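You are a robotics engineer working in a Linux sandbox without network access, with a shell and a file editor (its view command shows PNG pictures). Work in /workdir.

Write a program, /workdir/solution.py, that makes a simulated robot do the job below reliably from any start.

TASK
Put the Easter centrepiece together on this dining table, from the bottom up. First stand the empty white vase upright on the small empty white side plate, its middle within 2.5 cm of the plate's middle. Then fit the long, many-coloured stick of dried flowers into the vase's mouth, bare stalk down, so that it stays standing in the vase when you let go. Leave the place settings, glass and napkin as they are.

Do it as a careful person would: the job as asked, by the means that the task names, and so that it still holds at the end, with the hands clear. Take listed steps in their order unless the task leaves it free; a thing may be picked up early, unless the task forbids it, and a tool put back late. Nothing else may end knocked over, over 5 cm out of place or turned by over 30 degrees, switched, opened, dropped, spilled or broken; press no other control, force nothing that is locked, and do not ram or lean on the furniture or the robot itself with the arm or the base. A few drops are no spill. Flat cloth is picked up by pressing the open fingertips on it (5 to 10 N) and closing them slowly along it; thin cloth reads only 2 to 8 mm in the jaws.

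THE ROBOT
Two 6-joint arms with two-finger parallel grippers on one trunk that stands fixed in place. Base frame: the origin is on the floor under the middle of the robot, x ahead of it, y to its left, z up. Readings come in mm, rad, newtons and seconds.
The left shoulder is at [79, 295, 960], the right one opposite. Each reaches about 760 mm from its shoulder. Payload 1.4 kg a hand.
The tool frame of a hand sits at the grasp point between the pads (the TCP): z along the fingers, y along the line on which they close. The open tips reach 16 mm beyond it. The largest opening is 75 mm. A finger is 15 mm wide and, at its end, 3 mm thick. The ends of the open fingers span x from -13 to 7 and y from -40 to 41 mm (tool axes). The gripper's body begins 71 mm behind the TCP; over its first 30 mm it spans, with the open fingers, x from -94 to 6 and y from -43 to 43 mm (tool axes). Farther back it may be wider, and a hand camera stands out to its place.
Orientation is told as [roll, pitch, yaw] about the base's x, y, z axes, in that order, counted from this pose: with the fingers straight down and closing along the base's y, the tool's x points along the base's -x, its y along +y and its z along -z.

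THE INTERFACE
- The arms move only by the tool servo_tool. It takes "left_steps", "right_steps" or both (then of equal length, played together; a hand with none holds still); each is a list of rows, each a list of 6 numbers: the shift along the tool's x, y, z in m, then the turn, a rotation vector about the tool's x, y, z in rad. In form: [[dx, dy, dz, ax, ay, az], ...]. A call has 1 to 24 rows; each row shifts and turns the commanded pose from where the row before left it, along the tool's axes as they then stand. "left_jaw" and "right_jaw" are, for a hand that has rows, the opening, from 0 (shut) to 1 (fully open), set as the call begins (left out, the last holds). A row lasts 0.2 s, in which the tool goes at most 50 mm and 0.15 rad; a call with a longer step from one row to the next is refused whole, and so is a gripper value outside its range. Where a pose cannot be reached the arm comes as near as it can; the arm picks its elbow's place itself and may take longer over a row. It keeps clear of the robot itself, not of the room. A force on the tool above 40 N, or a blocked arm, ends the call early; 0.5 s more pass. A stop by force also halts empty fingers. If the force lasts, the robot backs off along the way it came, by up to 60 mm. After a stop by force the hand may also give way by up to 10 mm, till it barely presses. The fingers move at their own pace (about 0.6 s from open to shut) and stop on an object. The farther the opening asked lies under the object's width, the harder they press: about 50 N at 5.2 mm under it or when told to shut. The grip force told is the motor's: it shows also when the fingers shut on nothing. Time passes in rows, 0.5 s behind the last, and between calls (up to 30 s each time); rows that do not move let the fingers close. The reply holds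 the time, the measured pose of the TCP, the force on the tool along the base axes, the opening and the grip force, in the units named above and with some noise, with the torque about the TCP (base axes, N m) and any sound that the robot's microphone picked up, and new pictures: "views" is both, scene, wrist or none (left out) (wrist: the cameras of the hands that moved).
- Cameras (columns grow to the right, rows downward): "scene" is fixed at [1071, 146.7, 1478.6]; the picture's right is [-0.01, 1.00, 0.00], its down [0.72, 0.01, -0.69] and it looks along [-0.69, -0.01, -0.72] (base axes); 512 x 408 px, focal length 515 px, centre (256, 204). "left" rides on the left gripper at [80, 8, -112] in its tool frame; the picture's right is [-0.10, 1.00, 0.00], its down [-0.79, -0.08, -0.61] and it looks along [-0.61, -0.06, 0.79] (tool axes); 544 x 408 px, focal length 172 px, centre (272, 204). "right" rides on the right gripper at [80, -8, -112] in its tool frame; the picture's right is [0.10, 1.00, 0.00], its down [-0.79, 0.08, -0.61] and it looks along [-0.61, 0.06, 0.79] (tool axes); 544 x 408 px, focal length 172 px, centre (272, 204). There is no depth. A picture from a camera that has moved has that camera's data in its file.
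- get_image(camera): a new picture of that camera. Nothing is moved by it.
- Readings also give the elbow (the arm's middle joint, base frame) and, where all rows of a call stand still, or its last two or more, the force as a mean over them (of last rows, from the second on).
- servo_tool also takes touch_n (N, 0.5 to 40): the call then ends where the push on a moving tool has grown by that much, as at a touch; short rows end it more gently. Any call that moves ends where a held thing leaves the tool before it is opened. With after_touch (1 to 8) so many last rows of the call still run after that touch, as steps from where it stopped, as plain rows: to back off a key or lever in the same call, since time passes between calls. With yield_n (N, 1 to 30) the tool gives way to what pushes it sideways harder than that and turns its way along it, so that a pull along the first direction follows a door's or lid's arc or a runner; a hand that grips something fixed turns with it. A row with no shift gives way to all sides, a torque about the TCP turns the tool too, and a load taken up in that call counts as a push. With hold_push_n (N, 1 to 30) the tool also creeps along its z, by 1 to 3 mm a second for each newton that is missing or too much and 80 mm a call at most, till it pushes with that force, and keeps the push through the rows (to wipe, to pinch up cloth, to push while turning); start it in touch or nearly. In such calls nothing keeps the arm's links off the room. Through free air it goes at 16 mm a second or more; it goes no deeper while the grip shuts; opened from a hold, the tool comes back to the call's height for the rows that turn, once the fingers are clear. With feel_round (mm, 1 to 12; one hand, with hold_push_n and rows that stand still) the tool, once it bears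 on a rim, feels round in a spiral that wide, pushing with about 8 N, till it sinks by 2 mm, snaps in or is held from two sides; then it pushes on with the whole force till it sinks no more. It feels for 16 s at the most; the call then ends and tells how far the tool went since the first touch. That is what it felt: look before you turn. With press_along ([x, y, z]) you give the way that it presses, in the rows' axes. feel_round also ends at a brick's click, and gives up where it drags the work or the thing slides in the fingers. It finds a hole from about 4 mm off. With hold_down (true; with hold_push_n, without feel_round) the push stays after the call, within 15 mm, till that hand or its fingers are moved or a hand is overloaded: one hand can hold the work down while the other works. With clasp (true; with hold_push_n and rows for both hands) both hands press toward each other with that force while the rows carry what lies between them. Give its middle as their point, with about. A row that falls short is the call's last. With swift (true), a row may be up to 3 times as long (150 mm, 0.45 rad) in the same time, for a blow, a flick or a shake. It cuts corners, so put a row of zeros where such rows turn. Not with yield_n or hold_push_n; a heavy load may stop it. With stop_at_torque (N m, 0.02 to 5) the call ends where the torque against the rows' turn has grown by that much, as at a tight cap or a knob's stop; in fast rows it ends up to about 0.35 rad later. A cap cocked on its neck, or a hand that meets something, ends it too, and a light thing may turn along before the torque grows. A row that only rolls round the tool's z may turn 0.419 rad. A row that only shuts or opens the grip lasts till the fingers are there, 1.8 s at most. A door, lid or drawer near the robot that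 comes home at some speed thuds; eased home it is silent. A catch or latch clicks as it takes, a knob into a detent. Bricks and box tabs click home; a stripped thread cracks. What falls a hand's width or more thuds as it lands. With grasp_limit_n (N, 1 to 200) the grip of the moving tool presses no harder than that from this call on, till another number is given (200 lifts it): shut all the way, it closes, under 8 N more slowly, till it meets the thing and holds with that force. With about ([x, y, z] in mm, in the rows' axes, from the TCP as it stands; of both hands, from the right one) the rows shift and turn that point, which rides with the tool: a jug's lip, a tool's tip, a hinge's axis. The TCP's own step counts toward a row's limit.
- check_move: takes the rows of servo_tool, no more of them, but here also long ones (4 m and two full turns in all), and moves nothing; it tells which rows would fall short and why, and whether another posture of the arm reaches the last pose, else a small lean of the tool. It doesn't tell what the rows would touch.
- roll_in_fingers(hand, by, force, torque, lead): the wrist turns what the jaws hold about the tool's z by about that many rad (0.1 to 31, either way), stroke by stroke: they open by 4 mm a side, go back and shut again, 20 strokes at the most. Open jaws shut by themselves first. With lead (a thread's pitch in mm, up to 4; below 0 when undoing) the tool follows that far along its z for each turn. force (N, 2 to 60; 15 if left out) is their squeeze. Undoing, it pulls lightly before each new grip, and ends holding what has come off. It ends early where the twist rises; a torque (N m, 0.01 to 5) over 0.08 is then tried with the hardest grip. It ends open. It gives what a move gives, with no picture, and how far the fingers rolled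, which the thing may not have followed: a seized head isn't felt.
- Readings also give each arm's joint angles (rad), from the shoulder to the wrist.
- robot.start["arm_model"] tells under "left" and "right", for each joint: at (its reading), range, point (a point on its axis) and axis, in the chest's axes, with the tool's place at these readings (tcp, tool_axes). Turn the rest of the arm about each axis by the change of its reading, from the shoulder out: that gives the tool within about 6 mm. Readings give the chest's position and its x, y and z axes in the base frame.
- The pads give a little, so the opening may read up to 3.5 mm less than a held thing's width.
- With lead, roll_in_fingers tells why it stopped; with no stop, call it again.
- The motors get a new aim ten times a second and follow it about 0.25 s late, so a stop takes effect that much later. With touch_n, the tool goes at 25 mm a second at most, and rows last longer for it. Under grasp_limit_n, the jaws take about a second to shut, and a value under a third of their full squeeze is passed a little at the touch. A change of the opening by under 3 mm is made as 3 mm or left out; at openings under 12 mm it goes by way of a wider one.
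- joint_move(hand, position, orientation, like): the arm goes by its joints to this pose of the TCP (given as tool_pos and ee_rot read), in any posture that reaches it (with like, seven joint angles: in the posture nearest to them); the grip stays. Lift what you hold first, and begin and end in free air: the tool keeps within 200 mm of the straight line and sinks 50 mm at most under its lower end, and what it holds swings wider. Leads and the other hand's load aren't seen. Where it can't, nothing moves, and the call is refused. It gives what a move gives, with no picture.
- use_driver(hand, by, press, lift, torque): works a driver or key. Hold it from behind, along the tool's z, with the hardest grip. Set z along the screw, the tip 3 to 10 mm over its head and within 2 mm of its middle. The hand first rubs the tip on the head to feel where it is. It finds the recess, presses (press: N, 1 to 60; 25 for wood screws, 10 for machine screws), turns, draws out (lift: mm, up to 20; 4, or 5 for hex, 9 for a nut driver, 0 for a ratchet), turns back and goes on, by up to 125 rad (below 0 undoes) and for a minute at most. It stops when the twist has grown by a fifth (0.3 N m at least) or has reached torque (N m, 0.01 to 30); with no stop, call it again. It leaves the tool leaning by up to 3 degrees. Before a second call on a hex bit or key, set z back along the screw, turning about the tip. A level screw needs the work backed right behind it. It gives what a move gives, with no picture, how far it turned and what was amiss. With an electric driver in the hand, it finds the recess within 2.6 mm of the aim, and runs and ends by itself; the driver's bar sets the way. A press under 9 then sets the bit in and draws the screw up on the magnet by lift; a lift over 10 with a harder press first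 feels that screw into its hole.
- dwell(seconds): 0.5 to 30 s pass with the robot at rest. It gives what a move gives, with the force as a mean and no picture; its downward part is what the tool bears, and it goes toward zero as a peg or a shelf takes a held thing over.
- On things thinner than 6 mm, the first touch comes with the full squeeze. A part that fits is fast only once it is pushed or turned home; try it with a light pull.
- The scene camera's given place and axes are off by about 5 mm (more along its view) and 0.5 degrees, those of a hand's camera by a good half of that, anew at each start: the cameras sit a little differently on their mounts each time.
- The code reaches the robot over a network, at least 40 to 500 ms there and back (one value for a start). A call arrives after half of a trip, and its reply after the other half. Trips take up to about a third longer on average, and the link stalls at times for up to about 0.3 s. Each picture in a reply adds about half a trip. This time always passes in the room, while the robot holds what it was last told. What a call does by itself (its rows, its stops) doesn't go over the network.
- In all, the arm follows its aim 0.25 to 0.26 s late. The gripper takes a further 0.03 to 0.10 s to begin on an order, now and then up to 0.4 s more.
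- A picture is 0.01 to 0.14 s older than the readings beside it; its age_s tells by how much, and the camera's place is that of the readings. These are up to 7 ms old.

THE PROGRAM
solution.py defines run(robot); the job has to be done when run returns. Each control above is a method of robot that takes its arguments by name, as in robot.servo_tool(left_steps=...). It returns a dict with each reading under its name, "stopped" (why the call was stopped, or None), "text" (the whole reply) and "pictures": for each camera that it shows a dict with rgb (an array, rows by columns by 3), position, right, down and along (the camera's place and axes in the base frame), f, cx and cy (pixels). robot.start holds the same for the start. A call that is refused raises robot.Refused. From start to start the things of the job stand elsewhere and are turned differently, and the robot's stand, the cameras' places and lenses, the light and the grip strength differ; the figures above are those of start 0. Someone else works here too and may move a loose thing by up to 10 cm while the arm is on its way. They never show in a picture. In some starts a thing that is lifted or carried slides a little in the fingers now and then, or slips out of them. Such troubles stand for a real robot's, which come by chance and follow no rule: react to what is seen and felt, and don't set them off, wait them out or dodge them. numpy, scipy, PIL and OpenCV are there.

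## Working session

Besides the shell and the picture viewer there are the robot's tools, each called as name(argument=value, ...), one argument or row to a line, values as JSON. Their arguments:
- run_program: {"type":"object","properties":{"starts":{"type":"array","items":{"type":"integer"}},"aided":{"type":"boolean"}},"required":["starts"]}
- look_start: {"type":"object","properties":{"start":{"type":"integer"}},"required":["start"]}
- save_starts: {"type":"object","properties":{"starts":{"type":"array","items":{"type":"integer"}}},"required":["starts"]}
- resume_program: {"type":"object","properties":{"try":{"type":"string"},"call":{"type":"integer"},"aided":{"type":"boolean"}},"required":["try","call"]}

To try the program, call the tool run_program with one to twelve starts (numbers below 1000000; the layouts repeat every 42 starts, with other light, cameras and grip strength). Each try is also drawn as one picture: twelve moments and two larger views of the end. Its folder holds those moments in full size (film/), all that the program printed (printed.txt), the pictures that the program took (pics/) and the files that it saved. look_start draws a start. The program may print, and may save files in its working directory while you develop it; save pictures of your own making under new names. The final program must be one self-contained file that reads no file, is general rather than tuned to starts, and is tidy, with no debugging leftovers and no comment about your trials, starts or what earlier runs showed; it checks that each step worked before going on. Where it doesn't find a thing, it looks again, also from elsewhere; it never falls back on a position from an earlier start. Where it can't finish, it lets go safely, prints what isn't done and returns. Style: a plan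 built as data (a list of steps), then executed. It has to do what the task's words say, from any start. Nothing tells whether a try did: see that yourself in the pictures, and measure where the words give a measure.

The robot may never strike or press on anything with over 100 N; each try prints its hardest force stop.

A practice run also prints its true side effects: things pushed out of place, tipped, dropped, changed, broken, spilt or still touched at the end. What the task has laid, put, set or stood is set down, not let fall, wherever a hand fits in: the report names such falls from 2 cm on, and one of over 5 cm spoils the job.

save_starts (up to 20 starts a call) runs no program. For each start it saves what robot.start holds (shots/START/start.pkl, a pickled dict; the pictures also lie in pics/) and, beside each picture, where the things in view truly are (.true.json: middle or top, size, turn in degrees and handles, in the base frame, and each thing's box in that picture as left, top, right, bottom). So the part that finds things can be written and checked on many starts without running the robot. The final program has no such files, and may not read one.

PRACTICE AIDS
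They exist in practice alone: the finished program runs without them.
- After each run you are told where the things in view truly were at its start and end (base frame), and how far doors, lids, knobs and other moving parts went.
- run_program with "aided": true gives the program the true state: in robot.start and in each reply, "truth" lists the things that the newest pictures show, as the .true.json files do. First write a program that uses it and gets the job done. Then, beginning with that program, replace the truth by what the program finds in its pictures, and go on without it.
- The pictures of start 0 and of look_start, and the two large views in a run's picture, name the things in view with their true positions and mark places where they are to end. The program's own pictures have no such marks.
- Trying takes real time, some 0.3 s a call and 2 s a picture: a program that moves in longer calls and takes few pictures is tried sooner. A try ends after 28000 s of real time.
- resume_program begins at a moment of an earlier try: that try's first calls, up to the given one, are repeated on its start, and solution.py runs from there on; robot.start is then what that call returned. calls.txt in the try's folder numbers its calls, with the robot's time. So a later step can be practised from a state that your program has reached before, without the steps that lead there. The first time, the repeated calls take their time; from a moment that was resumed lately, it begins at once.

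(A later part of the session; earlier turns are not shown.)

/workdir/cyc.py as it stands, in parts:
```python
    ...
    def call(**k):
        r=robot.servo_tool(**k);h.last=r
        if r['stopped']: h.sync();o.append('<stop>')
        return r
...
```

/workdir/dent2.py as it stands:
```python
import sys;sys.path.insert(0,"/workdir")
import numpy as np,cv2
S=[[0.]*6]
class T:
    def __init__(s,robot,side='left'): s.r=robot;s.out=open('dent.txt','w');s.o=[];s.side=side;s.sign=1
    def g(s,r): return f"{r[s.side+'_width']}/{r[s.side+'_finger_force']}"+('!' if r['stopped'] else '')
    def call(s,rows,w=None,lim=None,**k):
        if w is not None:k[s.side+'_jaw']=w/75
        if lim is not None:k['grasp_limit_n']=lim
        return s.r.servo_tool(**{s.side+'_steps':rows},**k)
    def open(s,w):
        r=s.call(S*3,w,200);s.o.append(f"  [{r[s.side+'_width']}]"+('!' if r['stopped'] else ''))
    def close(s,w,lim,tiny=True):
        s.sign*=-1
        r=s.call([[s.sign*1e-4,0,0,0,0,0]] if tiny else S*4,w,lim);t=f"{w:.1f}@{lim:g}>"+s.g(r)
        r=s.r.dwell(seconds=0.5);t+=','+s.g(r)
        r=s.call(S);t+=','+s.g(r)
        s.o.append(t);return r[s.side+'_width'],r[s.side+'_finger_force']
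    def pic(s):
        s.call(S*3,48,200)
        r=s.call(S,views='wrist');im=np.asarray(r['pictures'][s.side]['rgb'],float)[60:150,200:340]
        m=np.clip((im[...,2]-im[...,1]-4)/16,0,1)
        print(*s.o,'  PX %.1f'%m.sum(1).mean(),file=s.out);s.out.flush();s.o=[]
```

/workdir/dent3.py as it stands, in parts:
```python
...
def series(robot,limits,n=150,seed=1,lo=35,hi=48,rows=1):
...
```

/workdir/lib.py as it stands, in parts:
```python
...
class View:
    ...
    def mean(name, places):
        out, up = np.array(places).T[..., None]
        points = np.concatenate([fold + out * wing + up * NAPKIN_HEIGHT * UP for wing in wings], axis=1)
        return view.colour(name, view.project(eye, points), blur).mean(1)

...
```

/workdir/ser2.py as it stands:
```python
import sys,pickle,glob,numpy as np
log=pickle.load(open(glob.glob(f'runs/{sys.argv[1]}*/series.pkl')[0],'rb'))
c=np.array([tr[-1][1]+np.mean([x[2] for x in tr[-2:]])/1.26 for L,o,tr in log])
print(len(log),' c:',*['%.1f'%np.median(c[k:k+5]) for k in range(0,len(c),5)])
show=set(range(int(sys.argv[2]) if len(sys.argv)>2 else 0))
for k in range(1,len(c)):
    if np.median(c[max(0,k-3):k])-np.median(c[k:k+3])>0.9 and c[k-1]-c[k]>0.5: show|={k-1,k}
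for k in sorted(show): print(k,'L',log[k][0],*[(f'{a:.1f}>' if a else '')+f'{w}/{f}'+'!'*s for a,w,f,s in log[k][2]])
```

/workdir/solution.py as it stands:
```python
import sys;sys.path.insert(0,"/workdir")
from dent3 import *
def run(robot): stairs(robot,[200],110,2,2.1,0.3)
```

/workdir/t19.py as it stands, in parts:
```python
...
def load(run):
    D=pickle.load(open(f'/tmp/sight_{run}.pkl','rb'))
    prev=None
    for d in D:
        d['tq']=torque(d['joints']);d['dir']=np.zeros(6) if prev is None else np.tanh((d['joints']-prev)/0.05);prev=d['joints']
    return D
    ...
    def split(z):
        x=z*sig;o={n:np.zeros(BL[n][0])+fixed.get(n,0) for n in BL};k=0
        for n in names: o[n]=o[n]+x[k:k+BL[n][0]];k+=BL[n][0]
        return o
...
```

resume_program(
  try="043_start101",
  call=124,
)

```text
start 101: the program ran to its end; ended at 878 s after 383 calls; force stops 0; side effects: easter palm broken; picture: runs/068_start101/film.png
truly, at the start (base frame, mm): vase middle [633.0, 170.0, 820.0], turned 55.0 degrees; side plate middle [488.0, -64.0, 768.0], turned 135.0 degrees; dried flower palm middle [429.0, 12.0, 775.0], turned -135.0 degrees; tall glass middle [352.0, 76.0, 828.0], turned 135.0 degrees; soup spoon middle [206.0, 223.0, 766.0], turned -42.0 degrees; folded daffodil napkin middle [374.0, 45.0, 837.0], turned -133.0 degrees; boiled egg half middle [395.0, 309.0, 777.0], turned 39.0 degrees; soup plate middle [382.0, 322.0, 784.0], turned 126.0 degrees; glass charger plate middle [382.0, 325.0, 770.0], turned -154.0 degrees; sausage slice middle [386.0, 353.0, 773.0], turned 135.0 degrees; fork middle [490.0, 498.0, 766.0], turned -48.0 degrees
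truly, at the end (base frame, mm): vase middle [490.0, -64.0, 824.0], turned 57.0 degrees; side plate middle [486.0, -63.0, 768.0], turned 135.0 degrees; dried flower palm middle [598.0, 165.0, 775.0], turned -136.0 degrees; folded daffodil napkin middle [372.0, 44.0, 837.0], turned -133.0 degrees; tall glass middle [352.0, 76.0, 828.0], turned 135.0 degrees; boiled egg half middle [395.0, 309.0, 777.0], turned 39.0 degrees; soup plate middle [382.0, 322.0, 784.0], turned 126.0 degrees; glass charger plate middle [382.0, 325.0, 770.0], turned -154.0 degrees; sausage slice middle [386.0, 353.0, 773.0], turned 135.0 degrees; sausage slice middle [794.0, -57.0, 773.0], turned 135.0 degrees; glass charger plate middle [792.0, -85.0, 770.0], turned 118.0 degrees; soup plate middle [793.0, -84.0, 784.0], turned -70.0 degrees; fork middle [682.0, -262.0, 766.0], turned 137.0 degrees; boiled egg half middle [806.0, -100.0, 777.0], turned 43.0 degrees; fork middle [490.0, 498.0, 766.0], turned -48.0 degrees; soup spoon middle [206.0, 223.0, 766.0], turned -42.0 degrees
```

```bash
cd /workdir && python3 ser2.py 068 24
```

```text
95  c: 27.9 27.8 27.2 27.4 27.6 27.7 27.1 27.0 28.1 26.9 27.9 27.3 24.1 24.0 24.2 24.1 24.5 23.4 20.9
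0 L 200 35.0/0.0 32.9>32.0/0.2 29.9>29.2/1.5 29.2/0.9
1 L 200 34.2/0.0 32.1>31.3/0.5 31.3/0.7
2 L 200 37.2/0.0 35.1>34.3/0.0 32.2>31.5/0.1 29.4>29.1/0.0 27.0>26.4/0.7 26.4/0.7
3 L 200 32.3/0.0 30.2>29.2/0.1 27.1>26.5/1.0 26.5/0.9
4 L 200 33.5/0.1 31.4>30.4/0.1 28.3>27.5/0.6 27.5/0.5
5 L 200 33.7/0.1 31.6>30.6/0.0 28.5>27.7/0.5 27.7/0.4
6 L 200 31.6/0.1 29.5>28.7/0.1 26.6>25.8/1.3 25.8/1.0
7 L 200 30.9/0.1 28.8>28.1/0.5 28.1/0.7
8 L 200 32.0/0.0 29.9>29.1/0.1 27.0>26.2/0.7 26.2/0.7
9 L 200 33.2/0.1 31.1>30.3/0.0 28.2>27.4/0.5 27.4/0.5
10 L 200 32.3/0.0 30.2>29.2/0.1 27.1>26.4/1.0 26.4/1.2
11 L 200 31.5/0.1 29.4>28.4/0.1 26.3>25.7/1.3 25.7/1.5
12 L 200 31.6/0.0 29.5>28.7/0.0 26.6>25.8/0.9 25.8/1.1
13 L 200 32.0/0.0 29.9>28.9/0.1 26.8>26.2/1.3 26.2/1.4
14 L 200 32.1/0.1 30.0>29.1/0.1 27.0>26.4/1.0 26.4/1.0
15 L 200 32.3/0.0 30.2>29.2/0.0 27.1>26.4/1.0 26.5/0.8
16 L 200 33.5/0.0 31.4>30.4/0.1 28.3>27.5/0.7 27.5/0.3
17 L 200 32.6/0.1 30.5>29.6/0.1 27.5>26.7/1.1 26.7/0.6
18 L 200 31.6/0.0 29.5>28.7/0.0 26.6>25.8/1.7 25.8/1.1
19 L 200 30.9/0.0 28.8>28.1/0.5 28.1/0.8
20 L 200 32.0/0.1 29.9>29.1/0.1 27.0>26.2/2.1 26.2/1.4
21 L 200 32.1/0.1 30.0>29.2/0.0 27.1>26.4/1.5 26.4/1.1
22 L 200 33.3/0.0 31.2>30.4/0.0 28.3>27.5/0.9 27.5/0.6
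23 L 200 33.5/0.0 31.4>30.4/0.0 28.3>27.5/0.6 27.5/0.6
33 L 200 33.3/0.0 31.2>30.3/0.1 28.2>27.4/1.0 27.4/0.4
34 L 200 32.5/0.1 30.4>29.4/0.0 27.3>26.5/0.5 26.5/0.8
42 L 200 33.7/0.1 31.6>30.8/0.0 28.7>27.9/0.7 27.9/0.6
43 L 200 32.8/0.1 30.7>29.8/0.1 27.7>26.9/0.6 26.9/0.8
44 L 200 33.8/0.1 31.7>30.9/0.1 28.8>28.1/0.5 28.1/0.0 26.0>24.5/3.2 24.5/2.8
59 L 200 30.9/0.0 28.8>28.1/0.3 28.1/0.5
60 L 200 32.0/0.1 29.9>29.1/0.0 27.0>26.2/1.2 26.2/1.2
61 L 200 31.3/0.0 29.2>28.2/0.2 26.1>26.2/0.1 24.1>23.1/1.1 23.1/1.0
65 L 200 30.9/0.1 28.8>27.9/0.1 25.8>25.0/0.5 25.0/0.9
66 L 200 29.1/0.0 27.0>26.0/0.0 23.9>23.1/0.9 23.1/1.1
85 L 200 29.1/0.1 27.0>26.0/0.1 23.9>23.1/1.2 23.1/1.2
86 L 200 28.2/0.1 26.1>25.2/0.1 23.1>22.4/1.5 22.4/1.1
87 L 200 29.6/0.1 27.5>26.5/0.1 24.4>23.6/0.4 23.6/1.1
88 L 200 27.5/0.0 25.4>24.7/0.2 22.6>22.3/0.1 20.2>19.6/1.8 19.6/1.6
```

```bash
cd /workdir && cat t36.py; ls shots | wc -l; ls shots/0; cat build.sh; cat final.py; wc -l dev.py; cat sm.sh
```

```text
from t29 import *
import lib
_pg=Room.pose_gap
Room.pose_gap=lambda s,P,o:_pg(s,P,o)
def gs(g): return f's {g.place} along {np.round(g.held.along,2).tolist()} spin {np.degrees(g.spin):.0f}'
for n in map(int,sys.argv[1:]):
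    job=mockjob(n);job.things['vase']=job.spot();job.middle=runner_middle([v for v in job.views if v.camera=='scene'][0],job.things['plate']);o=[]
    lib.bare_runner0=getattr(lib,'bare_runner0',lib.bare_runner)
    st=job.things['stick'];lib.bare_runner=lambda views,p:(p-st.tip)@st.along<280
    t0=time.time();dr=job.best_drags();o.append(f'{time.time()-t0:.1f}s')
    for g,D,a in dr:
        o.append(f'| drag {D:.0f} {a.side[0]} gap {min(job.room(a,stick=None).pose_gap(approach_poses(grip_pose(g,slid(job.things["stick"],d))),STICK_OPENING) for d in np.linspace(0,D,8)):.0f} {gs(g)}');job.things['stick']=slid(job.things['stick'],D)
    lib.bare_runner=lib.bare_runner0
    m,g,a=job.best_pick(job.things['stick'])
    if g:
        P=grip_pose(g,job.things['stick']);put(a,a.solve(P));a.aim=a.read_joints()
        L=plan_stick_lift(job.room(a,stick=None),g.held,job.way_inward())
        q=a.solve(L[-1]);mi,az,tw=plan_insertion(job.room(a,stick=None),g.held,job.things['vase'],q,job.middle)
        o.append(f'| pick {a.side[0]} {m:.0f} {gs(g)} inward {job.way_inward():.0f} lift {[int(-(p.position-P.position)@st.along) for p in L]} az {np.degrees(az):.0f} q {q} -> {a.solve(insertion_poses(g.held,job.things["vase"],az,tw)[0])}')
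    print(n,*o,flush=True)
60
pics
start.pkl
#!/bin/sh
cd /workdir; cat src/[a-z]_*.py > lib.py
import re,glob
parts=[open(f).read().strip('\n') for f in sorted(glob.glob('/workdir/src/[a-z]_*.py'))]
s='\n\n\n'.join(parts)+'\n'
s=''.join(l for l in s.splitlines(True) if not re.match(r'\s*(self\.ratings|self\.last|locate_napkin\.last|locate_held\.last) = ',l))
open('/workdir/solution.py','w').write(s)
print(len(s.splitlines()),'lines; longest',max(map(len,s.splitlines())))
61 dev.py
#!/bin/sh
# short view of a run's log
for r in "$@"; do echo "=== $r"; grep -v "^       \[" runs/$r/dev.txt | sed -e 's/ look [0-9.]*s/ L/' -e 's/ [0-9.]*s left/ l/' -e 's/ [0-9.]*s right/ R/' -e 's/, /,/g' | cut -c1-230; done
```

```bash
cd /workdir && python3 final.py && sh build.sh && (python3 t36.py $(seq 0 20) > /tmp/p1.txt 2>&1 & python3 t36.py $(seq 21 41) > /tmp/p2.txt 2>&1; wait) && cat /tmp/p1.txt /tmp/p2.txt | sed -e 's/ along \[[^]]*\] spin [-0-9]*//g' -e 's/ lift .*//'
```

```text
1566 lines; longest 126
0 0.9s | drag 135 l gap 19 s 124 | drag 75 l gap 46 s 124 | pick l 72 s 205 inward -7
1 1.0s | drag 90 l gap 19 s 124 | drag 120 l gap 21 s 140 | pick l 73 s 205 inward 18
2 1.0s | drag 90 l gap 19 s 124 | drag 90 l gap 35 s 124 | drag 30 l gap 46 s 124 | pick l 58 s 205 inward -4
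3 1.1s | drag 45 l gap 19 s 124 | drag 45 l gap 25 s 124 | drag 45 l gap 35 s 124 | drag 75 l gap 31 s 140 | pick l 60 s 205 inward 1
4 0.9s | drag 90 l gap 19 s 124 | drag 120 l gap 21 s 140 | pick l 72 s 205 inward -27
5 1.0s | drag 90 l gap 19 s 124 | drag 90 l gap 35 s 124 | drag 30 l gap 46 s 124 | pick l 58 s 205 inward 5
6 1.0s | drag 90 l gap 4 s 124 | drag 45 l gap 16 s 124 | drag 75 l gap 22 s 140 | pick l 78 s 205 inward 32
7 0.9s | drag 90 l gap 19 s 124 | drag 120 l gap 21 s 140 | pick l 72 s 205 inward -29
8 0.9s | drag 90 l gap 19 s 124 | drag 120 l gap 21 s 140 | pick l 72 s 205 inward 3
9 1.2s | pick l 22 s 289 inward 226
10 1.1s | drag 45 l gap 19 s 124 | drag 45 l gap 25 s 124 | drag 45 l gap 35 s 124 | drag 75 l gap 31 s 140 | pick l 60 s 205 inward -4
11 1.1s | pick l 22 s 289 inward 199
12 0.9s | drag 90 l gap 19 s 124 | drag 120 l gap 21 s 140 | pick l 72 s 205 inward 4
13 0.9s | drag 90 l gap 19 s 124 | drag 120 l gap 21 s 140 | pick l 72 s 205 inward -27
14 0.9s | drag 90 l gap 19 s 124 | drag 120 l gap 21 s 140 | pick l 72 s 205 inward -22
15 1.1s | drag 90 l gap 19 s 124 | drag 120 l gap 21 s 140 | pick l 72 s 205 inward 9
16 0.9s | drag 90 l gap 19 s 124 | drag 120 l gap 21 s 140 | pick l 72 s 205 inward -6
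17 1.1s | drag 90 l gap 19 s 124 | drag 120 l gap 21 s 140 | pick l 72 s 205 inward 20
18 0.9s | drag 135 l gap 19 s 124 | drag 75 l gap 46 s 124 | pick l 72 s 205 inward -8
19 1.0s | drag 90 l gap 19 s 124 | drag 90 l gap 35 s 124 | pick l 49 s 205 inward 5
20 0.9s | drag 90 l gap 19 s 124 | drag 120 l gap 21 s 140 | pick l 72 s 205 inward 6
21 0.9s | drag 90 l gap 19 s 124 | drag 120 l gap 21 s 140 | pick l 72 s 205 inward 1
22 0.8s | drag 135 l gap 19 s 124 | drag 75 l gap 46 s 124 | pick l 73 s 205 inward -21
23 0.8s | drag 135 l gap 19 s 124 | drag 75 l gap 46 s 124 | pick l 72 s 205 inward 4
24 0.9s | drag 135 l gap 19 s 124 | drag 75 l gap 46 s 124 | pick l 73 s 205 inward -4
25 0.9s | drag 90 l gap 19 s 124 | drag 120 l gap 21 s 140 | pick l 72 s 205 inward -9
26 1.0s | drag 90 l gap 19 s 124 | drag 90 l gap 35 s 124 | pick l 48 s 205 inward 2
27 0.9s | drag 90 l gap 19 s 124 | drag 120 l gap 21 s 140 | pick l 72 s 205 inward 2
28 0.8s | drag 135 l gap 19 s 124 | drag 75 l gap 46 s 124 | pick l 72 s 205 inward -10
29 0.9s | drag 135 l gap 19 s 124 | drag 75 l gap 46 s 124 | pick l 73 s 205 inward 16
30 1.1s | pick l 22 s 289 inward 201
31 0.9s | drag 90 l gap 19 s 124 | drag 120 l gap 21 s 140 | pick l 72 s 205 inward 8
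32 1.1s | drag 90 l gap 19 s 124 | drag 90 l gap 35 s 124 | drag 60 l gap 53 s 140 | pick l 58 s 205 inward -11
33 1.1s | drag 90 l gap 19 s 124 | drag 120 l gap 21 s 140 | pick l 72 s 205 inward 17
34 0.9s | drag 135 l gap 19 s 124 | drag 75 l gap 46 s 124 | pick l 72 s 205 inward 2
35 0.9s | drag 135 l gap 19 s 124 | drag 75 l gap 46 s 124 | pick l 72 s 205 inward 2
36 1.1s | pick l 22 s 289 inward 216
37 0.9s | drag 135 l gap 19 s 124 | drag 75 l gap 46 s 124 | pick l 72 s 205 inward -16
38 1.1s | drag 90 l gap 19 s 124 | drag 120 l gap 21 s 140 | pick l 72 s 205 inward 12
39 1.2s | drag 45 l gap 19 s 124 | drag 45 l gap 25 s 124 | drag 45 l gap 35 s 124 | drag 75 l gap 31 s 140 | pick l 60 s 205 inward -47
40 1.1s | pick l 22 s 289 inward 199
41 1.1s | pick l 22 s 289 inward 191
```

```bash
cd /workdir && cat >> dent3.py <<'EOF'
def saw(robot,L,c,ask=2.1):
    t=T(robot);o=[]
    for d in np.repeat(np.arange(0.5,3.01,0.5),10):
        r=t.call(S*2,c-d+8,L);r=t.call(S*2,c-d+3);a=t.g(r)
        r=t.call(S*3,r['left_width']-ask);a+='>'+t.g(r);w=r['left_width']
        r=t.call(S*4);o.append(a+(','+t.g(r) if abs(r['left_width']-w)>0.25 else f",{r['left_finger_force']}"))
        if len(o)==10: print(d,*o,file=t.out);t.out.flush();o=[]
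    t.call(S*3,48,200)
EOF
cat > solution.py <<'EOF'
import sys;sys.path.insert(0,"/workdir")
from dent3 import *
def run(robot): saw(robot,200,30.1 if robot.start['clock']>300 else 28.7)
EOF
```

```text
(no output)
```

resume_program(
  try="046_start119",
  call=44,
)

```text
start 119: the program ran to its end; ended at 475 s after 241 calls; force stops 0; side effects: easter palm broken; picture: runs/069_start119/film.png
truly, at the start (base frame, mm): vase middle [635.0, 243.0, 820.0], turned -50.0 degrees; side plate middle [453.0, -28.0, 768.0], turned 135.0 degrees; dried flower palm middle [394.0, 47.0, 775.0], turned -135.0 degrees; vase top [635.0, 243.0, 766.0], turned -50.0 degrees; boiled egg half middle [360.0, 344.0, 777.0], turned 39.0 degrees; soup plate middle [346.0, 357.0, 784.0], turned 126.0 degrees; tall glass middle [317.0, 111.0, 828.0], turned 135.0 degrees; folded daffodil napkin middle [338.0, 80.0, 837.0], turned -133.0 degrees; glass charger plate middle [346.0, 361.0, 770.0], turned -154.0 degrees; sausage slice middle [351.0, 388.0, 773.0], turned 135.0 degrees; soup spoon middle [171.0, 258.0, 766.0], turned -42.0 degrees; fork middle [455.0, 534.0, 766.0], turned -48.0 degrees; fork middle [647.0, -226.0, 766.0], turned 137.0 degrees
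truly, at the end (base frame, mm): vase middle [455.0, -32.0, 824.0], turned -80.0 degrees; side plate middle [453.0, -28.0, 768.0], turned 135.0 degrees; dried flower palm middle [396.0, 44.0, 775.0], turned -135.0 degrees; folded daffodil napkin middle [338.0, 80.0, 837.0], turned -133.0 degrees; tall glass middle [317.0, 111.0, 828.0], turned 135.0 degrees; boiled egg half middle [360.0, 344.0, 777.0], turned 39.0 degrees; soup plate middle [346.0, 357.0, 784.0], turned 126.0 degrees; soup spoon middle [171.0, 258.0, 766.0], turned -42.0 degrees; glass charger plate middle [346.0, 361.0, 770.0], turned -154.0 degrees; sausage slice middle [351.0, 388.0, 773.0], turned 135.0 degrees; fork middle [647.0, -226.0, 766.0], turned 137.0 degrees; sausage slice middle [759.0, -22.0, 773.0], turned 135.0 degrees; glass charger plate middle [757.0, -50.0, 770.0], turned 118.0 degrees; soup plate middle [758.0, -49.0, 784.0], turned -70.0 degrees; boiled egg half middle [771.0, -65.0, 777.0], turned 43.0 degrees; fork middle [455.0, 534.0, 766.0], turned -48.0 degrees
```

resume_program(
  try="043_start101",
  call=124,
)

```text
start 101: the program ran to its end; ended at 648 s after 241 calls; force stops 0; side effects: none; picture: runs/070_start101/film.png
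truly, at the start (base frame, mm): vase middle [633.0, 170.0, 820.0], turned 55.0 degrees; side plate middle [488.0, -64.0, 768.0], turned 135.0 degrees; dried flower palm middle [429.0, 12.0, 775.0], turned -135.0 degrees; tall glass middle [352.0, 76.0, 828.0], turned 135.0 degrees; soup spoon middle [206.0, 223.0, 766.0], turned -42.0 degrees; folded daffodil napkin middle [374.0, 45.0, 837.0], turned -133.0 degrees; boiled egg half middle [395.0, 309.0, 777.0], turned 39.0 degrees; soup plate middle [382.0, 322.0, 784.0], turned 126.0 degrees; glass charger plate middle [382.0, 325.0, 770.0], turned -154.0 degrees; sausage slice middle [386.0, 353.0, 773.0], turned 135.0 degrees; fork middle [490.0, 498.0, 766.0], turned -48.0 degrees
truly, at the end (base frame, mm): vase middle [490.0, -64.0, 824.0], turned 57.0 degrees; side plate middle [486.0, -63.0, 768.0], turned 135.0 degrees; dried flower palm middle [598.0, 165.0, 775.0], turned -136.0 degrees; folded daffodil napkin middle [372.0, 44.0, 837.0], turned -133.0 degrees; tall glass middle [352.0, 76.0, 828.0], turned 135.0 degrees; boiled egg half middle [395.0, 309.0, 777.0], turned 39.0 degrees; soup plate middle [382.0, 322.0, 784.0], turned 126.0 degrees; glass charger plate middle [382.0, 325.0, 770.0], turned -154.0 degrees; sausage slice middle [386.0, 353.0, 773.0], turned 135.0 degrees; sausage slice middle [794.0, -57.0, 773.0], turned 135.0 degrees; glass charger plate middle [792.0, -85.0, 770.0], turned 118.0 degrees; soup plate middle [793.0, -84.0, 784.0], turned -70.0 degrees; fork middle [682.0, -262.0, 766.0], turned 137.0 degrees; boiled egg half middle [806.0, -100.0, 777.0], turned 43.0 degrees; fork middle [490.0, 498.0, 766.0], turned -48.0 degrees; soup spoon middle [206.0, 223.0,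 766.0], turned -42.0 degrees
```

```bash
cd /workdir && cat runs/069*/dent.txt; echo; cat runs/070*/dent.txt
```

```text
0.5 30.8/0.1>27.9/0.8,1.2 30.9/0.1>28.1/0.3,0.6 31.0/0.0>28.2/0.6,0.4 31.2/0.0>28.3/0.8,0.6 31.3/0.0>28.3/1.0,0.8 31.3/0.1>28.5/0.6,0.8 31.5/0.0>28.6/0.4,0.7 31.6/0.0>28.6/0.7,1.2 30.8/0.0>27.9/0.8,1.3 30.9/0.1>28.1/1.4,1.2
1.0 31.0/0.0>28.2/0.4,0.5 30.1/0.0>27.4/1.5,1.6 30.4/0.1>27.8/0.6,1.1 30.8/0.2>27.8/0.7,1.4 30.9/0.0>28.1/0.7,0.8 31.0/0.0>28.2/0.8,0.5 31.2/0.1>28.3/0.2,0.9 30.3/0.1>27.4/1.5,1.2 30.4/0.0>27.8/1.3,1.6 30.8/0.1>27.9/1.3,0.5
1.5 29.8/0.1>27.1/1.9!,1.6 30.1/0.1>27.4/1.5!,0.9 30.4/0.1>27.6/1.0,1.5 30.6/0.1>27.8/1.2,0.9 29.8/0.0>27.1/1.7!,1.9 30.1/0.1>27.3/1.5,1.3 30.4/0.1>27.6/1.1,1.2 30.6/0.1>27.8/0.8,1.2 29.8/0.0>27.0/1.5,1.3 30.1/0.0>27.3/1.3,0.8
2.0 29.4/0.1>26.7/1.5!,2.3 29.7/0.1>27.0/1.5,1.4 30.0/0.1>27.1/1.6,1.2 29.2/0.4>26.7/0.1,0.8 29.7/0.0>26.8/0.1,0.5 29.8/0.1>26.8/0.0,0.1 29.8/0.1>26.8/0.1,0.0 29.8/0.0>26.8/0.7,0.0 29.8/0.1>26.8/0.3,0.1 29.8/0.1>26.8/0.1,0.1
2.5 28.9/0.0>25.9/0.1,0.4 28.9/0.1>26.1/0.7,0.3 29.1/0.1>26.1/0.7,0.7 29.1/0.1>26.2/0.5,0.0 29.2/0.1>26.2/0.6,0.6 29.2/0.1>26.2/0.3,0.3 29.2/0.0>26.4/0.0,0.7 29.4/0.1>26.4/0.1,0.1 29.4/0.0>26.6/0.1,0.8 29.5/0.0>26.6/0.2,0.4
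3.0 28.5/0.1>25.6/0.5,1.0 28.6/0.0>25.6/0.4,0.7 28.6/0.0>25.8/0.4,0.6 28.8/0.0>25.9/0.0,0.1 28.9/0.1>25.9/0.5,0.4 28.9/0.1>25.9/0.6,0.1 28.9/0.1>26.1/1.0,0.5 29.1/0.2>26.2/0.8,0.1 29.2/0.1>26.2/0.3,0.5 29.2/0.0>26.2/0.4,0.5

0.5 33.0/0.2>30.1/1.0,0.4 33.2/0.0>30.3/0.7,0.5 32.1/0.1>29.4/1.0,0.7 32.5/0.0>29.6/0.6,1.0 32.5/0.1>29.8/0.6,0.8 32.6/0.1>29.8/0.8,0.7 32.8/0.1>29.9/1.2,0.7 33.0/0.1>30.1/0.5,0.7 33.2/0.1>30.3/0.2,0.2 32.1/0.0>29.4/0.9,0.9
1.0 32.5/0.1>29.6/1.0,1.2 32.5/0.1>29.8/0.8,0.8 31.6/0.0>28.9/0.9,1.1 32.0/0.1>29.1/1.4,1.5 32.1/0.1>29.2/1.1,1.0 32.3/0.0>29.4/1.2,0.9 32.5/0.1>29.6/0.8,0.5 32.6/0.0>29.8/0.8,1.4 31.6/0.2>29.1/1.7,1.1 32.0/0.1>29.1/1.9,1.2
1.5 31.3/0.4>27.7/2.9,1.7 31.6/0.1>28.9/1.4,1.0 32.0/0.0>29.1/1.3,1.2 31.3/0.9>27.5/2.2,2.4 31.6/0.0>28.7/1.3,1.0 31.8/0.0>29.1/1.1,1.6 32.0/0.2>29.2/1.3,0.9 31.3/0.2>27.7/2.0,2.4 31.6/0.1>28.9/0.9,1.2 32.0/0.1>29.1/0.8,1.3
2.0 31.3/0.5>27.5/2.2,2.9 30.8/0.2>27.2/2.9,2.9 31.3/0.2>27.7/2.2,1.7 30.8/0.7>27.4/2.2,2.5 31.3/0.3>27.7/2.5,1.9 30.8/0.6>27.4/2.7,2.4 31.3/0.4>27.9/1.7,1.8 30.8/0.1>27.4/3.0,2.5 31.5/0.8>27.7/2.2,2.4 30.8/0.0>27.4/2.4,2.7
2.5 30.4/0.1>26.9/3.2,3.0 31.1/0.0>28.2/0.6,0.3 30.3/0.0>27.4/1.4,1.2 30.4/0.0>27.5/0.3,0.8 30.4/0.0>27.7/1.3,1.2 30.8/0.1>27.9/0.3,0.8 30.8/0.0>28.1/0.6,0.9 30.9/0.0>28.1/0.8,0.7 31.1/0.1>28.2/0.6,0.6 30.3/0.1>27.4/1.1,1.1
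3.0 30.4/0.1>27.5/1.0,1.1 30.6/0.1>27.7/1.4,1.1 29.8/0.0>27.0/1.5,1.2 29.9/0.2>27.2/0.7,0.5 30.3/0.0>27.4/1.6,1.1 30.4/0.0>27.5/1.1,0.6 30.4/0.0>27.7/0.5,0.6 29.8/0.0>26.9/1.6,1.8 29.9/0.0>27.0/1.1,1.6 30.3/0.3>27.4/1.3,1.0
```

```bash
cd /workdir && cat >> dent3.py <<'EOF'
def saw2(robot,L,start,asks):
    t=T(robot);o=[]
    for ask in np.repeat(asks,12):
        r=t.call(S*2,start+5,L);r=t.call(S*2,start);a=t.g(r);w0=r['left_width']
        r=t.call(S*3,w0-ask);a+=f">{r['left_width']-w0:.1f}/{r['left_finger_force']}"+'!'*bool(r['stopped']);w=r['left_width']
        r=t.call(S*4);o.append(a+(','+t.g(r) if abs(r['left_width']-w)>0.25 else f",{r['left_finger_force']}"))
        if len(o)==12: print(ask,*o,file=t.out);t.out.flush();o=[]
    t.call(S*3,48,200)
EOF
cat > solution.py <<'EOF'
import sys;sys.path.insert(0,"/workdir")
from dent3 import *
def run(robot): saw2(robot,200,32.7 if robot.start['clock']>300 else 31,[3.6,3.6,4.6,4.6,5.6])
EOF
```

```text
(no output)
```

resume_program(
  try="046_start119",
  call=44,
)

```text
start 119: the program ran to its end; ended at 476 s after 241 calls; force stops 0; side effects: easter palm broken; picture: runs/071_start119/film.png
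truly, at the start (base frame, mm): vase middle [635.0, 243.0, 820.0], turned -50.0 degrees; side plate middle [453.0, -28.0, 768.0], turned 135.0 degrees; dried flower palm middle [394.0, 47.0, 775.0], turned -135.0 degrees; vase top [635.0, 243.0, 766.0], turned -50.0 degrees; boiled egg half middle [360.0, 344.0, 777.0], turned 39.0 degrees; soup plate middle [346.0, 357.0, 784.0], turned 126.0 degrees; tall glass middle [317.0, 111.0, 828.0], turned 135.0 degrees; folded daffodil napkin middle [338.0, 80.0, 837.0], turned -133.0 degrees; glass charger plate middle [346.0, 361.0, 770.0], turned -154.0 degrees; sausage slice middle [351.0, 388.0, 773.0], turned 135.0 degrees; soup spoon middle [171.0, 258.0, 766.0], turned -42.0 degrees; fork middle [455.0, 534.0, 766.0], turned -48.0 degrees; fork middle [647.0, -226.0, 766.0], turned 137.0 degrees
truly, at the end (base frame, mm): vase middle [455.0, -32.0, 824.0], turned -80.0 degrees; side plate middle [453.0, -28.0, 768.0], turned 135.0 degrees; dried flower palm middle [395.0, 42.0, 775.0], turned -135.0 degrees; folded daffodil napkin middle [338.0, 80.0, 837.0], turned -133.0 degrees; tall glass middle [317.0, 111.0, 828.0], turned 135.0 degrees; boiled egg half middle [360.0, 344.0, 777.0], turned 39.0 degrees; soup spoon middle [171.0, 258.0, 766.0], turned -42.0 degrees; soup plate middle [346.0, 357.0, 784.0], turned 126.0 degrees; glass charger plate middle [346.0, 361.0, 770.0], turned -154.0 degrees; sausage slice middle [351.0, 388.0, 773.0], turned 135.0 degrees; fork middle [647.0, -226.0, 766.0], turned 137.0 degrees; sausage slice middle [759.0, -22.0, 773.0], turned 135.0 degrees; glass charger plate middle [757.0, -50.0, 770.0], turned 118.0 degrees; soup plate middle [758.0, -49.0, 784.0], turned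 -70.0 degrees; boiled egg half middle [771.0, -65.0, 777.0], turned 43.0 degrees; fork middle [455.0, 534.0, 766.0], turned -48.0 degrees
```

resume_program(
  try="043_start101",
  call=124,
)

```text
start 101: the program ran to its end; ended at 644 s after 241 calls; force stops 0; side effects: easter palm broken; picture: runs/072_start101/film.png
truly, at the start (base frame, mm): vase middle [633.0, 170.0, 820.0], turned 55.0 degrees; side plate middle [488.0, -64.0, 768.0], turned 135.0 degrees; dried flower palm middle [429.0, 12.0, 775.0], turned -135.0 degrees; tall glass middle [352.0, 76.0, 828.0], turned 135.0 degrees; soup spoon middle [206.0, 223.0, 766.0], turned -42.0 degrees; folded daffodil napkin middle [374.0, 45.0, 837.0], turned -133.0 degrees; boiled egg half middle [395.0, 309.0, 777.0], turned 39.0 degrees; soup plate middle [382.0, 322.0, 784.0], turned 126.0 degrees; glass charger plate middle [382.0, 325.0, 770.0], turned -154.0 degrees; sausage slice middle [386.0, 353.0, 773.0], turned 135.0 degrees; fork middle [490.0, 498.0, 766.0], turned -48.0 degrees
truly, at the end (base frame, mm): vase middle [490.0, -64.0, 824.0], turned 57.0 degrees; side plate middle [486.0, -63.0, 768.0], turned 135.0 degrees; dried flower palm middle [599.0, 164.0, 775.0], turned -137.0 degrees; folded daffodil napkin middle [372.0, 44.0, 837.0], turned -133.0 degrees; tall glass middle [352.0, 76.0, 828.0], turned 135.0 degrees; boiled egg half middle [395.0, 309.0, 777.0], turned 39.0 degrees; soup plate middle [382.0, 322.0, 784.0], turned 126.0 degrees; glass charger plate middle [382.0, 325.0, 770.0], turned -154.0 degrees; sausage slice middle [386.0, 353.0, 773.0], turned 135.0 degrees; sausage slice middle [794.0, -57.0, 773.0], turned 135.0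 degrees; glass charger plate middle [792.0, -85.0, 770.0], turned 118.0 degrees; soup plate middle [793.0, -84.0, 784.0], turned -70.0 degrees; fork middle [682.0, -262.0, 766.0], turned 137.0 degrees; boiled egg half middle [806.0, -100.0, 777.0], turned 43.0 degrees; fork middle [490.0, 498.0, 766.0], turned -48.0 degrees; soup spoon middle [206.0, 223.0, 766.0], turned -42.0 degrees
```

```bash
cd /workdir && cat runs/071*/dent.txt; echo; cat runs/072*/dent.txt
```

```text
3.6 30.8/0.1>-3.8/1.2!,1.0 31.0/0.0>-3.9/1.4!,1.5 31.2/0.1>-3.8/1.2!,1.6 31.5/0.0>-3.9/0.9!,0.9 30.6/0.1>-3.8/1.0!,1.6 30.9/0.1>-3.8/1.0!,1.0 31.2/0.2>-3.8/1.3!,1.5 31.3/0.1>-3.7/1.0!,1.1 30.6/0.1>-3.8/1.7!,1.5 30.9/0.1>-3.8/1.4!,1.3 31.0/0.0>-3.6/0.8!,1.5 31.3/0.0>-3.7/1.3!,1.5
3.6 30.6/0.0>-3.8/1.7!,1.4 30.9/0.1>-3.8/2.2!,0.9 31.0/0.0>-3.7/1.0!,1.1 31.3/0.0>-3.9/0.8!,1.0 30.4/0.0>-3.6/1.5!,1.7 30.8/0.1>-3.7/1.4!,1.3 31.0/0.1>-3.7/1.4!,1.6 31.3/0.1>-3.9/0.4!,1.2 30.4/0.0>-3.6/1.5!,1.9 30.8/0.0>-3.7/2.0!,1.5 31.0/0.0>-3.6/1.4!,1.4 31.3/0.1>-3.7/1.0!,0.9
4.6 30.6/0.0>-4.7/3.0!,2.5 31.0/0.1>-4.6/2.3!,1.9 31.3/0.0>-4.6/1.5!,2.7 30.8/0.1>-4.6/1.9!,3.1 31.0/0.1>-4.4/2.5!,1.7 30.4/0.1>-4.5/3.1,2.4 31.0/0.0>-4.6/2.4!,2.3 31.3/0.1>-4.6/1.0!,1.8 30.8/0.0>-4.7/2.0!,2.1 31.0/0.0>-4.4/2.5!,2.1 30.4/0.1>-4.5/2.6!,2.2 30.9/0.0>-4.7/1.6!,2.3
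4.6 31.3/0.1>-4.6/1.8!,2.0 30.8/0.2>-4.7/2.7!,2.6 31.0/0.1>-4.4/2.1!,1.9 30.4/0.1>-4.5/2.3!,2.9 31.0/0.1>-4.8/1.7!,1.4 31.3/0.0>-4.6/1.3!,1.6 30.8/0.1>-4.7/2.6!,2.4 31.0/0.1>-4.4/2.0!,1.8 30.4/0.1>-4.5/2.8!,2.8 31.0/0.0>-4.8/1.8!,2.1 31.3/0.0>-4.6/2.0!,2.2 30.8/0.0>-4.7/2.1!,2.3
5.6 31.0/0.0>-5.4/3.3,3.2 30.6/0.0>-5.3/3.4,3.6 31.3/0.1>-5.5/2.8!,3.2 30.8/0.0>-5.5/3.3!,3.1 31.3/0.0>-5.5/2.2!,2.3 30.8/0.1>-5.5/2.8,3.3 31.3/0.0>-5.4/2.5,2.7 30.9/0.2>-5.4/3.6,2.9 30.4/0.0>-5.3/3.5,3.0 31.0/0.1>-5.4/2.8,3.0 30.8/0.1>-5.9/0.1!,0.8 30.9/0.0>-5.8/1.1,0.3

3.6 33.0/0.2>-3.8/1.5!,0.9 33.2/0.0>-3.8/1.1,1.3 32.5/0.0>-5.1/2.5!,2.8 32.3/0.1>-3.7/1.1!,1.4 32.6/0.0>-3.9/0.8!,1.6 32.8/0.0>-3.7/1.1!,1.0 33.0/0.1>-3.8/1.4,1.1 32.1/0.1>-5.1/2.8,3.0 33.2/0.1>-5.0/1.5,2.1 33.2/0.1>-4.0/1.1,0.8 32.3/0.0>-3.7/1.3!,1.4 32.6/0.0>-3.9/1.0!,1.1
3.6 32.8/0.0>-3.7/1.5!,0.9 33.0/0.0>-3.8/1.4,0.8 32.1/0.1>-4.7/3.1,2.8 32.3/0.1>-3.7/1.8!,1.6 32.6/0.1>-3.9/1.3!,1.8 32.8/0.1>-3.7/1.2!,0.7 33.0/0.2>-3.8/1.4,1.2 33.2/0.0>-3.8/0.6,1.2 32.5/0.2>-5.1/2.2!,2.6 32.5/0.1>-3.8/1.0!,1.0 32.6/0.0>-4.5/1.9!,1.7 33.2/0.0>-4.0/0.7,1.1
4.6 32.3/0.0>-6.8/4.9!,28.6/1.8 32.8/0.0>-4.9/0.0,0.1 32.8/0.2>-4.9/0.1,0.1 32.8/0.0>-4.9/0.1,0.1 32.8/0.1>-4.9/0.0,0.0 32.8/0.0>-4.9/0.1,0.0 32.8/0.0>-4.9/0.0,0.0 32.8/0.0>-4.9/0.2,0.0 32.8/0.0>-4.9/0.1,0.1 32.8/0.0>-4.9/0.1,0.0 32.8/0.1>-4.9/0.2,0.0 32.8/0.1>-4.9/0.1,0.1
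4.6 32.8/0.0>-4.9/0.0,0.0 32.8/0.0>-4.9/0.0,0.1 32.8/0.0>-4.9/0.0,0.0 32.8/0.1>-4.9/0.1,0.1 32.8/0.1>-4.9/0.0,0.0 32.8/0.2>-4.9/0.1,0.0 32.8/0.1>-4.9/0.1,0.0 32.8/0.0>-4.9/0.1,0.0 32.8/0.1>-4.9/0.1,0.1 32.8/0.0>-4.9/0.0,0.1 32.8/0.0>-4.9/0.0,0.0 32.8/0.0>-4.9/0.0,0.1
5.6 32.8/0.0>-5.9/0.4,0.2 33.0/0.0>-6.1/0.4,0.1 33.0/0.1>-6.1/0.2,0.0 33.0/0.0>-6.1/0.0,0.1 33.0/0.0>-6.1/0.0,0.0 33.0/0.0>-6.1/0.0,0.1 33.0/0.0>-6.1/0.1,0.2 33.0/0.1>-6.1/0.0,0.0 33.0/0.1>-6.1/0.1,0.1 33.0/0.1>-6.1/0.1,0.0 33.0/0.0>-6.1/0.1,0.0 33.0/0.0>-6.1/0.0,0.2
```

```bash
cd /workdir && cat >> dent3.py <<'EOF'
def soft(robot,n,force,seed=0,first=33):
    t=T(robot);rng=np.random.default_rng(seed);log=[];y0=a0=0
    for k in range(n):
        y,a=rng.uniform(-4,4),rng.uniform(-.05,.05)
        t.call(S,48,200);r=t.call([[0,0,0,0,0,-a0],[0,(y-y0)/1000,0,0,0,0],[0,0,0,0,0,a]]);y0,a0=y,a;tr=[]
        def order(d):
            nonlocal r
            c=r['clock'];w=r['left_width'];r=t.call(S,None if d is None else w+d)
            tr.append((d,r['left_width'],r['left_finger_force'],bool(r['stopped']),r['clock']-c));return r['left_finger_force']
        f=order(round(first-r['left_width'])+0.4)
        for j in range(14):
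            if f>force-0.7:
                f=np.mean([f,order(0.7),order(None)])
                if f>force: break
            order(3.4);f=order(-3.6)
        log.append((f,tr));pickle.dump(log,open('series.pkl','wb'))
        if r['left_width']<21: break
    t.call(S*3,48,200)
EOF
cat > ser3.py <<'EOF'
import sys,pickle,glob,numpy as np
for run in sys.argv[1].split(','):
    log=pickle.load(open(glob.glob(f'runs/{run}*/series.pkl')[0],'rb'))
    print(run,len(log),*[f'{tr[-1][1]}/{f:.1f}' for f,tr in log])
    odd=[]
    for k,(f,tr) in enumerate(log):
        for a,b in zip(tr,tr[1:]):
            exp={3.4:3,-3.6:-3.8}.get(b[0],0)
            if abs(b[1]-a[1]-exp)>0.5: odd.append(f'[{k}: {a[1]}/{a[2]} {b[0]} {b[1]}/{b[2]}{"!"*b[3]} {b[4]:.1f}s]')
    print(' odd',len(odd),*odd[:30])
    for k in map(int,sys.argv[2:]): print(k,*[f'{w}/{f}'+'!'*s+f'({t:.1f})' for d,w,f,s,t in log[k][1]])
EOF
cat > solution.py <<'EOF'
import sys;sys.path.insert(0,"/workdir")
from dent3 import *
def run(robot): soft(robot,50,1.7)
EOF
```

```text
(no output)
```

resume_program(
  try="046_start119",
  call=44,
)

```text
start 119: the program ran to its end; ended at 1932 s after 1324 calls; force stops 0; side effects: easter palm broken; picture: runs/073_start119/film.png
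truly, at the start (base frame, mm): vase middle [635.0, 243.0, 820.0], turned -50.0 degrees; side plate middle [453.0, -28.0, 768.0], turned 135.0 degrees; dried flower palm middle [394.0, 47.0, 775.0], turned -135.0 degrees; vase top [635.0, 243.0, 766.0], turned -50.0 degrees; boiled egg half middle [360.0, 344.0, 777.0], turned 39.0 degrees; soup plate middle [346.0, 357.0, 784.0], turned 126.0 degrees; tall glass middle [317.0, 111.0, 828.0], turned 135.0 degrees; folded daffodil napkin middle [338.0, 80.0, 837.0], turned -133.0 degrees; glass charger plate middle [346.0, 361.0, 770.0], turned -154.0 degrees; sausage slice middle [351.0, 388.0, 773.0], turned 135.0 degrees; soup spoon middle [171.0, 258.0, 766.0], turned -42.0 degrees; fork middle [455.0, 534.0, 766.0], turned -48.0 degrees; fork middle [647.0, -226.0, 766.0], turned 137.0 degrees
truly, at the end (base frame, mm): vase middle [455.0, -32.0, 824.0], turned -80.0 degrees; side plate middle [453.0, -29.0, 768.0], turned 135.0 degrees; dried flower palm middle [393.0, 41.0, 772.0], turned -143.0 degrees; folded daffodil napkin middle [338.0, 80.0, 837.0], turned -133.0 degrees; tall glass middle [317.0, 111.0, 828.0], turned 135.0 degrees; boiled egg half middle [360.0, 344.0, 777.0], turned 39.0 degrees; soup plate middle [346.0, 357.0, 784.0], turned 126.0 degrees; soup spoon middle [171.0, 258.0, 766.0], turned -42.0 degrees; glass charger plate middle [346.0, 361.0, 770.0], turned -154.0 degrees; sausage slice middle [351.0, 388.0, 773.0], turned 135.0 degrees; fork middle [647.0, -226.0, 766.0], turned 137.0 degrees; sausage slice middle [759.0, -22.0, 773.0], turned 135.0 degrees; glass charger plate middle [757.0, -50.0, 770.0], turned 118.0 degrees; soup plate middle [758.0, -49.0, 784.0], turned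 -70.0 degrees; boiled egg half middle [771.0, -65.0, 777.0], turned 43.0 degrees; fork middle [455.0, 534.0, 766.0], turned -48.0 degrees
```

resume_program(
  try="043_start101",
  call=124,
)

```text
start 101: the program ran to its end; ended at 2170 s after 1483 calls; force stops 0; side effects: easter palm broken; picture: runs/074_start101/film.png
truly, at the start (base frame, mm): vase middle [633.0, 170.0, 820.0], turned 55.0 degrees; side plate middle [488.0, -64.0, 768.0], turned 135.0 degrees; dried flower palm middle [429.0, 12.0, 775.0], turned -135.0 degrees; tall glass middle [352.0, 76.0, 828.0], turned 135.0 degrees; soup spoon middle [206.0, 223.0, 766.0], turned -42.0 degrees; folded daffodil napkin middle [374.0, 45.0, 837.0], turned -133.0 degrees; boiled egg half middle [395.0, 309.0, 777.0], turned 39.0 degrees; soup plate middle [382.0, 322.0, 784.0], turned 126.0 degrees; glass charger plate middle [382.0, 325.0, 770.0], turned -154.0 degrees; sausage slice middle [386.0, 353.0, 773.0], turned 135.0 degrees; fork middle [490.0, 498.0, 766.0], turned -48.0 degrees
truly, at the end (base frame, mm): vase middle [490.0, -64.0, 824.0], turned 57.0 degrees; side plate middle [486.0, -63.0, 768.0], turned 135.0 degrees; dried flower palm middle [606.0, 166.0, 775.0], turned -139.0 degrees; folded daffodil napkin middle [372.0, 44.0, 837.0], turned -133.0 degrees; tall glass middle [352.0, 76.0, 828.0], turned 135.0 degrees; boiled egg half middle [395.0, 309.0, 777.0], turned 39.0 degrees; soup plate middle [382.0, 322.0, 784.0], turned 126.0 degrees; glass charger plate middle [382.0, 325.0, 770.0], turned -154.0 degrees; sausage slice middle [386.0, 353.0, 773.0], turned 135.0 degrees; sausage slice middle [794.0, -57.0, 773.0], turned 135.0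 degrees; glass charger plate middle [792.0, -85.0, 770.0], turned 118.0 degrees; soup plate middle [793.0, -84.0, 784.0], turned -70.0 degrees; fork middle [682.0, -262.0, 766.0], turned 137.0 degrees; boiled egg half middle [806.0, -100.0, 777.0], turned 43.0 degrees; fork middle [490.0, 498.0, 766.0], turned -48.0 degrees; soup spoon middle [206.0, 223.0, 766.0], turned -42.0 degrees
```

```bash
cd /workdir && python3 final.py; ls runs | tail -2; python3 ser3.py 073,074 0
```

```text
1566 lines; longest 126
073_start119
074_start101
073 43 32.9/0.1 32.9/0.1 32.9/0.1 32.9/0.0 32.9/0.1 32.9/0.0 32.9/0.1 32.9/0.0 32.9/0.1 32.9/0.1 32.9/0.1 32.9/0.0 32.9/0.0 32.9/0.1 32.9/0.1 32.9/0.1 32.9/0.0 32.9/0.1 32.9/0.0 32.9/0.1 32.9/0.1 32.9/0.1 32.9/0.0 32.9/0.0 32.9/0.1 32.9/0.1 32.9/0.1 32.9/0.0 32.9/0.0 32.9/0.1 32.9/0.0 32.9/0.0 32.9/0.0 32.9/0.1 32.9/0.0 32.9/0.0 32.9/0.0 32.9/0.1 32.9/0.1 26.6/2.0 26.4/1.7 21.9/2.1 20.6/0.0
 odd 524 [0: 32.9/0.1 3.4 36.8/0.1 1.6s] [0: 32.9/0.1 3.4 36.8/0.0 1.6s] [0: 32.9/0.2 3.4 36.8/0.1 1.6s] [0: 32.9/0.0 3.4 36.8/0.0 1.5s] [0: 32.9/0.1 3.4 36.8/0.0 1.0s] [0: 32.9/0.0 3.4 36.8/0.1 1.5s] [0: 32.9/0.0 3.4 36.8/0.0 1.5s] [0: 32.9/0.1 3.4 36.8/0.0 1.5s] [0: 32.9/0.0 3.4 36.8/0.1 1.0s] [0: 32.9/0.0 3.4 36.8/0.1 1.5s] [0: 32.9/0.1 3.4 36.8/0.1 1.6s] [0: 32.9/0.0 3.4 36.8/0.0 1.5s] [0: 32.9/0.2 3.4 36.8/0.0 1.6s] [1: 32.9/0.1 3.4 36.8/0.1 1.6s] [1: 32.9/0.1 3.4 36.8/0.1 1.1s] [1: 32.9/0.0 3.4 36.8/0.1 1.6s] [1: 32.9/0.1 3.4 36.8/0.0 1.1s] [1: 32.9/0.1 3.4 36.8/0.1 1.6s] [1: 32.9/0.0 3.4 36.8/0.1 1.6s] [1: 32.9/0.1 3.4 36.8/0.1 1.5s] [1: 32.9/0.0 3.4 36.8/0.0 1.6s] [1: 32.9/0.1 3.4 36.8/0.2 1.0s] [1: 32.9/0.0 3.4 36.8/0.1 1.6s] [1: 32.9/0.1 3.4 36.8/0.1 1.5s] [1: 32.9/0.0 3.4 36.8/0.0 1.1s] [1: 32.9/0.0 3.4 36.8/0.1 1.5s] [2: 32.9/0.1 3.4 36.8/0.0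 1.6s] [2: 32.9/0.1 3.4 36.8/0.0 1.5s] [2: 32.9/0.1 3.4 36.8/0.1 1.6s] [2: 32.9/0.0 3.4 36.8/0.1 1.5s]
0 33.8/0.0(1.0) 36.8/0.1(1.6) 32.9/0.1(1.1) 36.8/0.1(1.6) 32.9/0.1(1.0) 36.8/0.0(1.6) 32.9/0.2(1.5) 36.8/0.1(1.6) 32.9/0.0(1.0) 36.8/0.0(1.5) 32.9/0.1(1.1) 36.8/0.0(1.0) 32.9/0.0(1.1) 36.8/0.1(1.5) 32.9/0.0(1.6) 36.8/0.0(1.5) 32.9/0.1(1.6) 36.8/0.0(1.5) 32.9/0.0(1.1) 36.8/0.1(1.0) 32.9/0.0(1.6) 36.8/0.1(1.5) 32.9/0.1(1.5) 36.8/0.1(1.6) 32.9/0.0(1.0) 36.8/0.0(1.5) 32.9/0.2(1.6) 36.8/0.0(1.6) 32.9/0.1(1.0)
074 50 28.6/2.0 27.2/2.9 27.4/2.7 27.2/2.8 27.4/2.6 32.3/0.2 26.9/2.6 25.7/1.8 29.8/0.0 30.8/0.1 30.8/0.0 30.8/0.1 30.8/0.0 30.8/0.1 30.8/0.1 30.8/0.1 30.8/0.1 30.8/0.1 30.8/0.0 30.8/0.0 30.8/0.1 30.8/0.1 29.8/0.1 29.8/0.1 26.7/0.0 22.4/2.0 29.6/0.0 28.6/0.1 28.6/0.0 21.1/3.3 30.1/0.1 33.2/0.0 33.2/0.0 28.1/0.0 28.1/0.0 23.0/1.7 29.1/0.1 29.1/0.0 29.1/0.1 28.1/0.0 28.1/0.0 22.6/1.7 21.6/3.2 31.6/0.1 22.4/0.9 32.5/0.1 23.3/0.5 27.4/0.0 31.1/0.1 30.1/0.1
 odd 418 [0: 34.2/0.1 -3.6 28.7/2.7 1.0s] [1: 33.0/0.1 -3.6 28.6/1.1! 1.6s] [1: 28.6/1.6 3.4 32.5/0.1 0.9s] [1: 31.6/0.1 -3.6 29.2/0.0 1.5s] [1: 29.2/0.0 3.4 32.8/0.0 1.1s] [2: 32.5/0.0 -3.6 27.4/2.9 0.9s] [3: 31.5/0.2 3.4 35.4/0.1 1.0s] [3: 32.0/0.1 -3.6 27.2/2.2! 1.6s] [4: 32.5/0.1 -3.6 27.4/2.5 1.5s] [5: 35.4/0.0 -3.6 32.3/0.0 1.0s] [5: 35.4/0.0 -3.6 32.3/0.1 1.5s] [5: 35.4/0.0 -3.6 32.3/0.0 1.0s] [5: 35.4/0.0 -3.6 32.3/0.1 0.9s] [5: 35.4/0.0 -3.6 32.3/0.1 0.9s] [5: 35.4/0.0 -3.6 32.3/0.1 0.9s] [5: 35.4/0.1 -3.6 32.3/0.0 0.9s] [5: 35.4/0.0 -3.6 32.3/0.1 0.9s] [5: 35.4/0.0 -3.6 32.3/0.0 1.4s] [5: 35.4/0.1 -3.6 32.3/0.1 1.4s] [5: 35.4/0.1 -3.6 32.3/0.1 1.4s] [5: 35.4/0.0 -3.6 32.3/0.0 1.4s] [5: 35.4/0.2 -3.6 32.3/0.2 1.4s] [6: 35.4/0.0 -3.6 32.3/0.1 1.5s] [6: 35.4/0.1 -3.6 32.3/0.0 0.9s] [6: 35.4/0.0 -3.6 32.3/0.0 0.9s]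 [6: 35.4/0.0 -3.6 32.3/0.1 0.9s] [6: 35.4/0.1 -3.6 32.3/0.0 0.9s] [6: 35.4/0.1 -3.6 32.3/0.1 0.9s] [6: 35.4/0.0 -3.6 32.5/0.0 1.3s] [6: 29.8/0.7 3.4 33.7/0.1 1.5s]
0 33.0/0.0(1.2) 36.0/0.0(1.4) 32.0/0.0(1.5) 35.0/0.0(1.5) 31.1/0.1(0.9) 34.2/0.1(1.4) 28.7/2.7(1.0) 28.6/1.3(1.5) 28.6/2.1(0.9)
```

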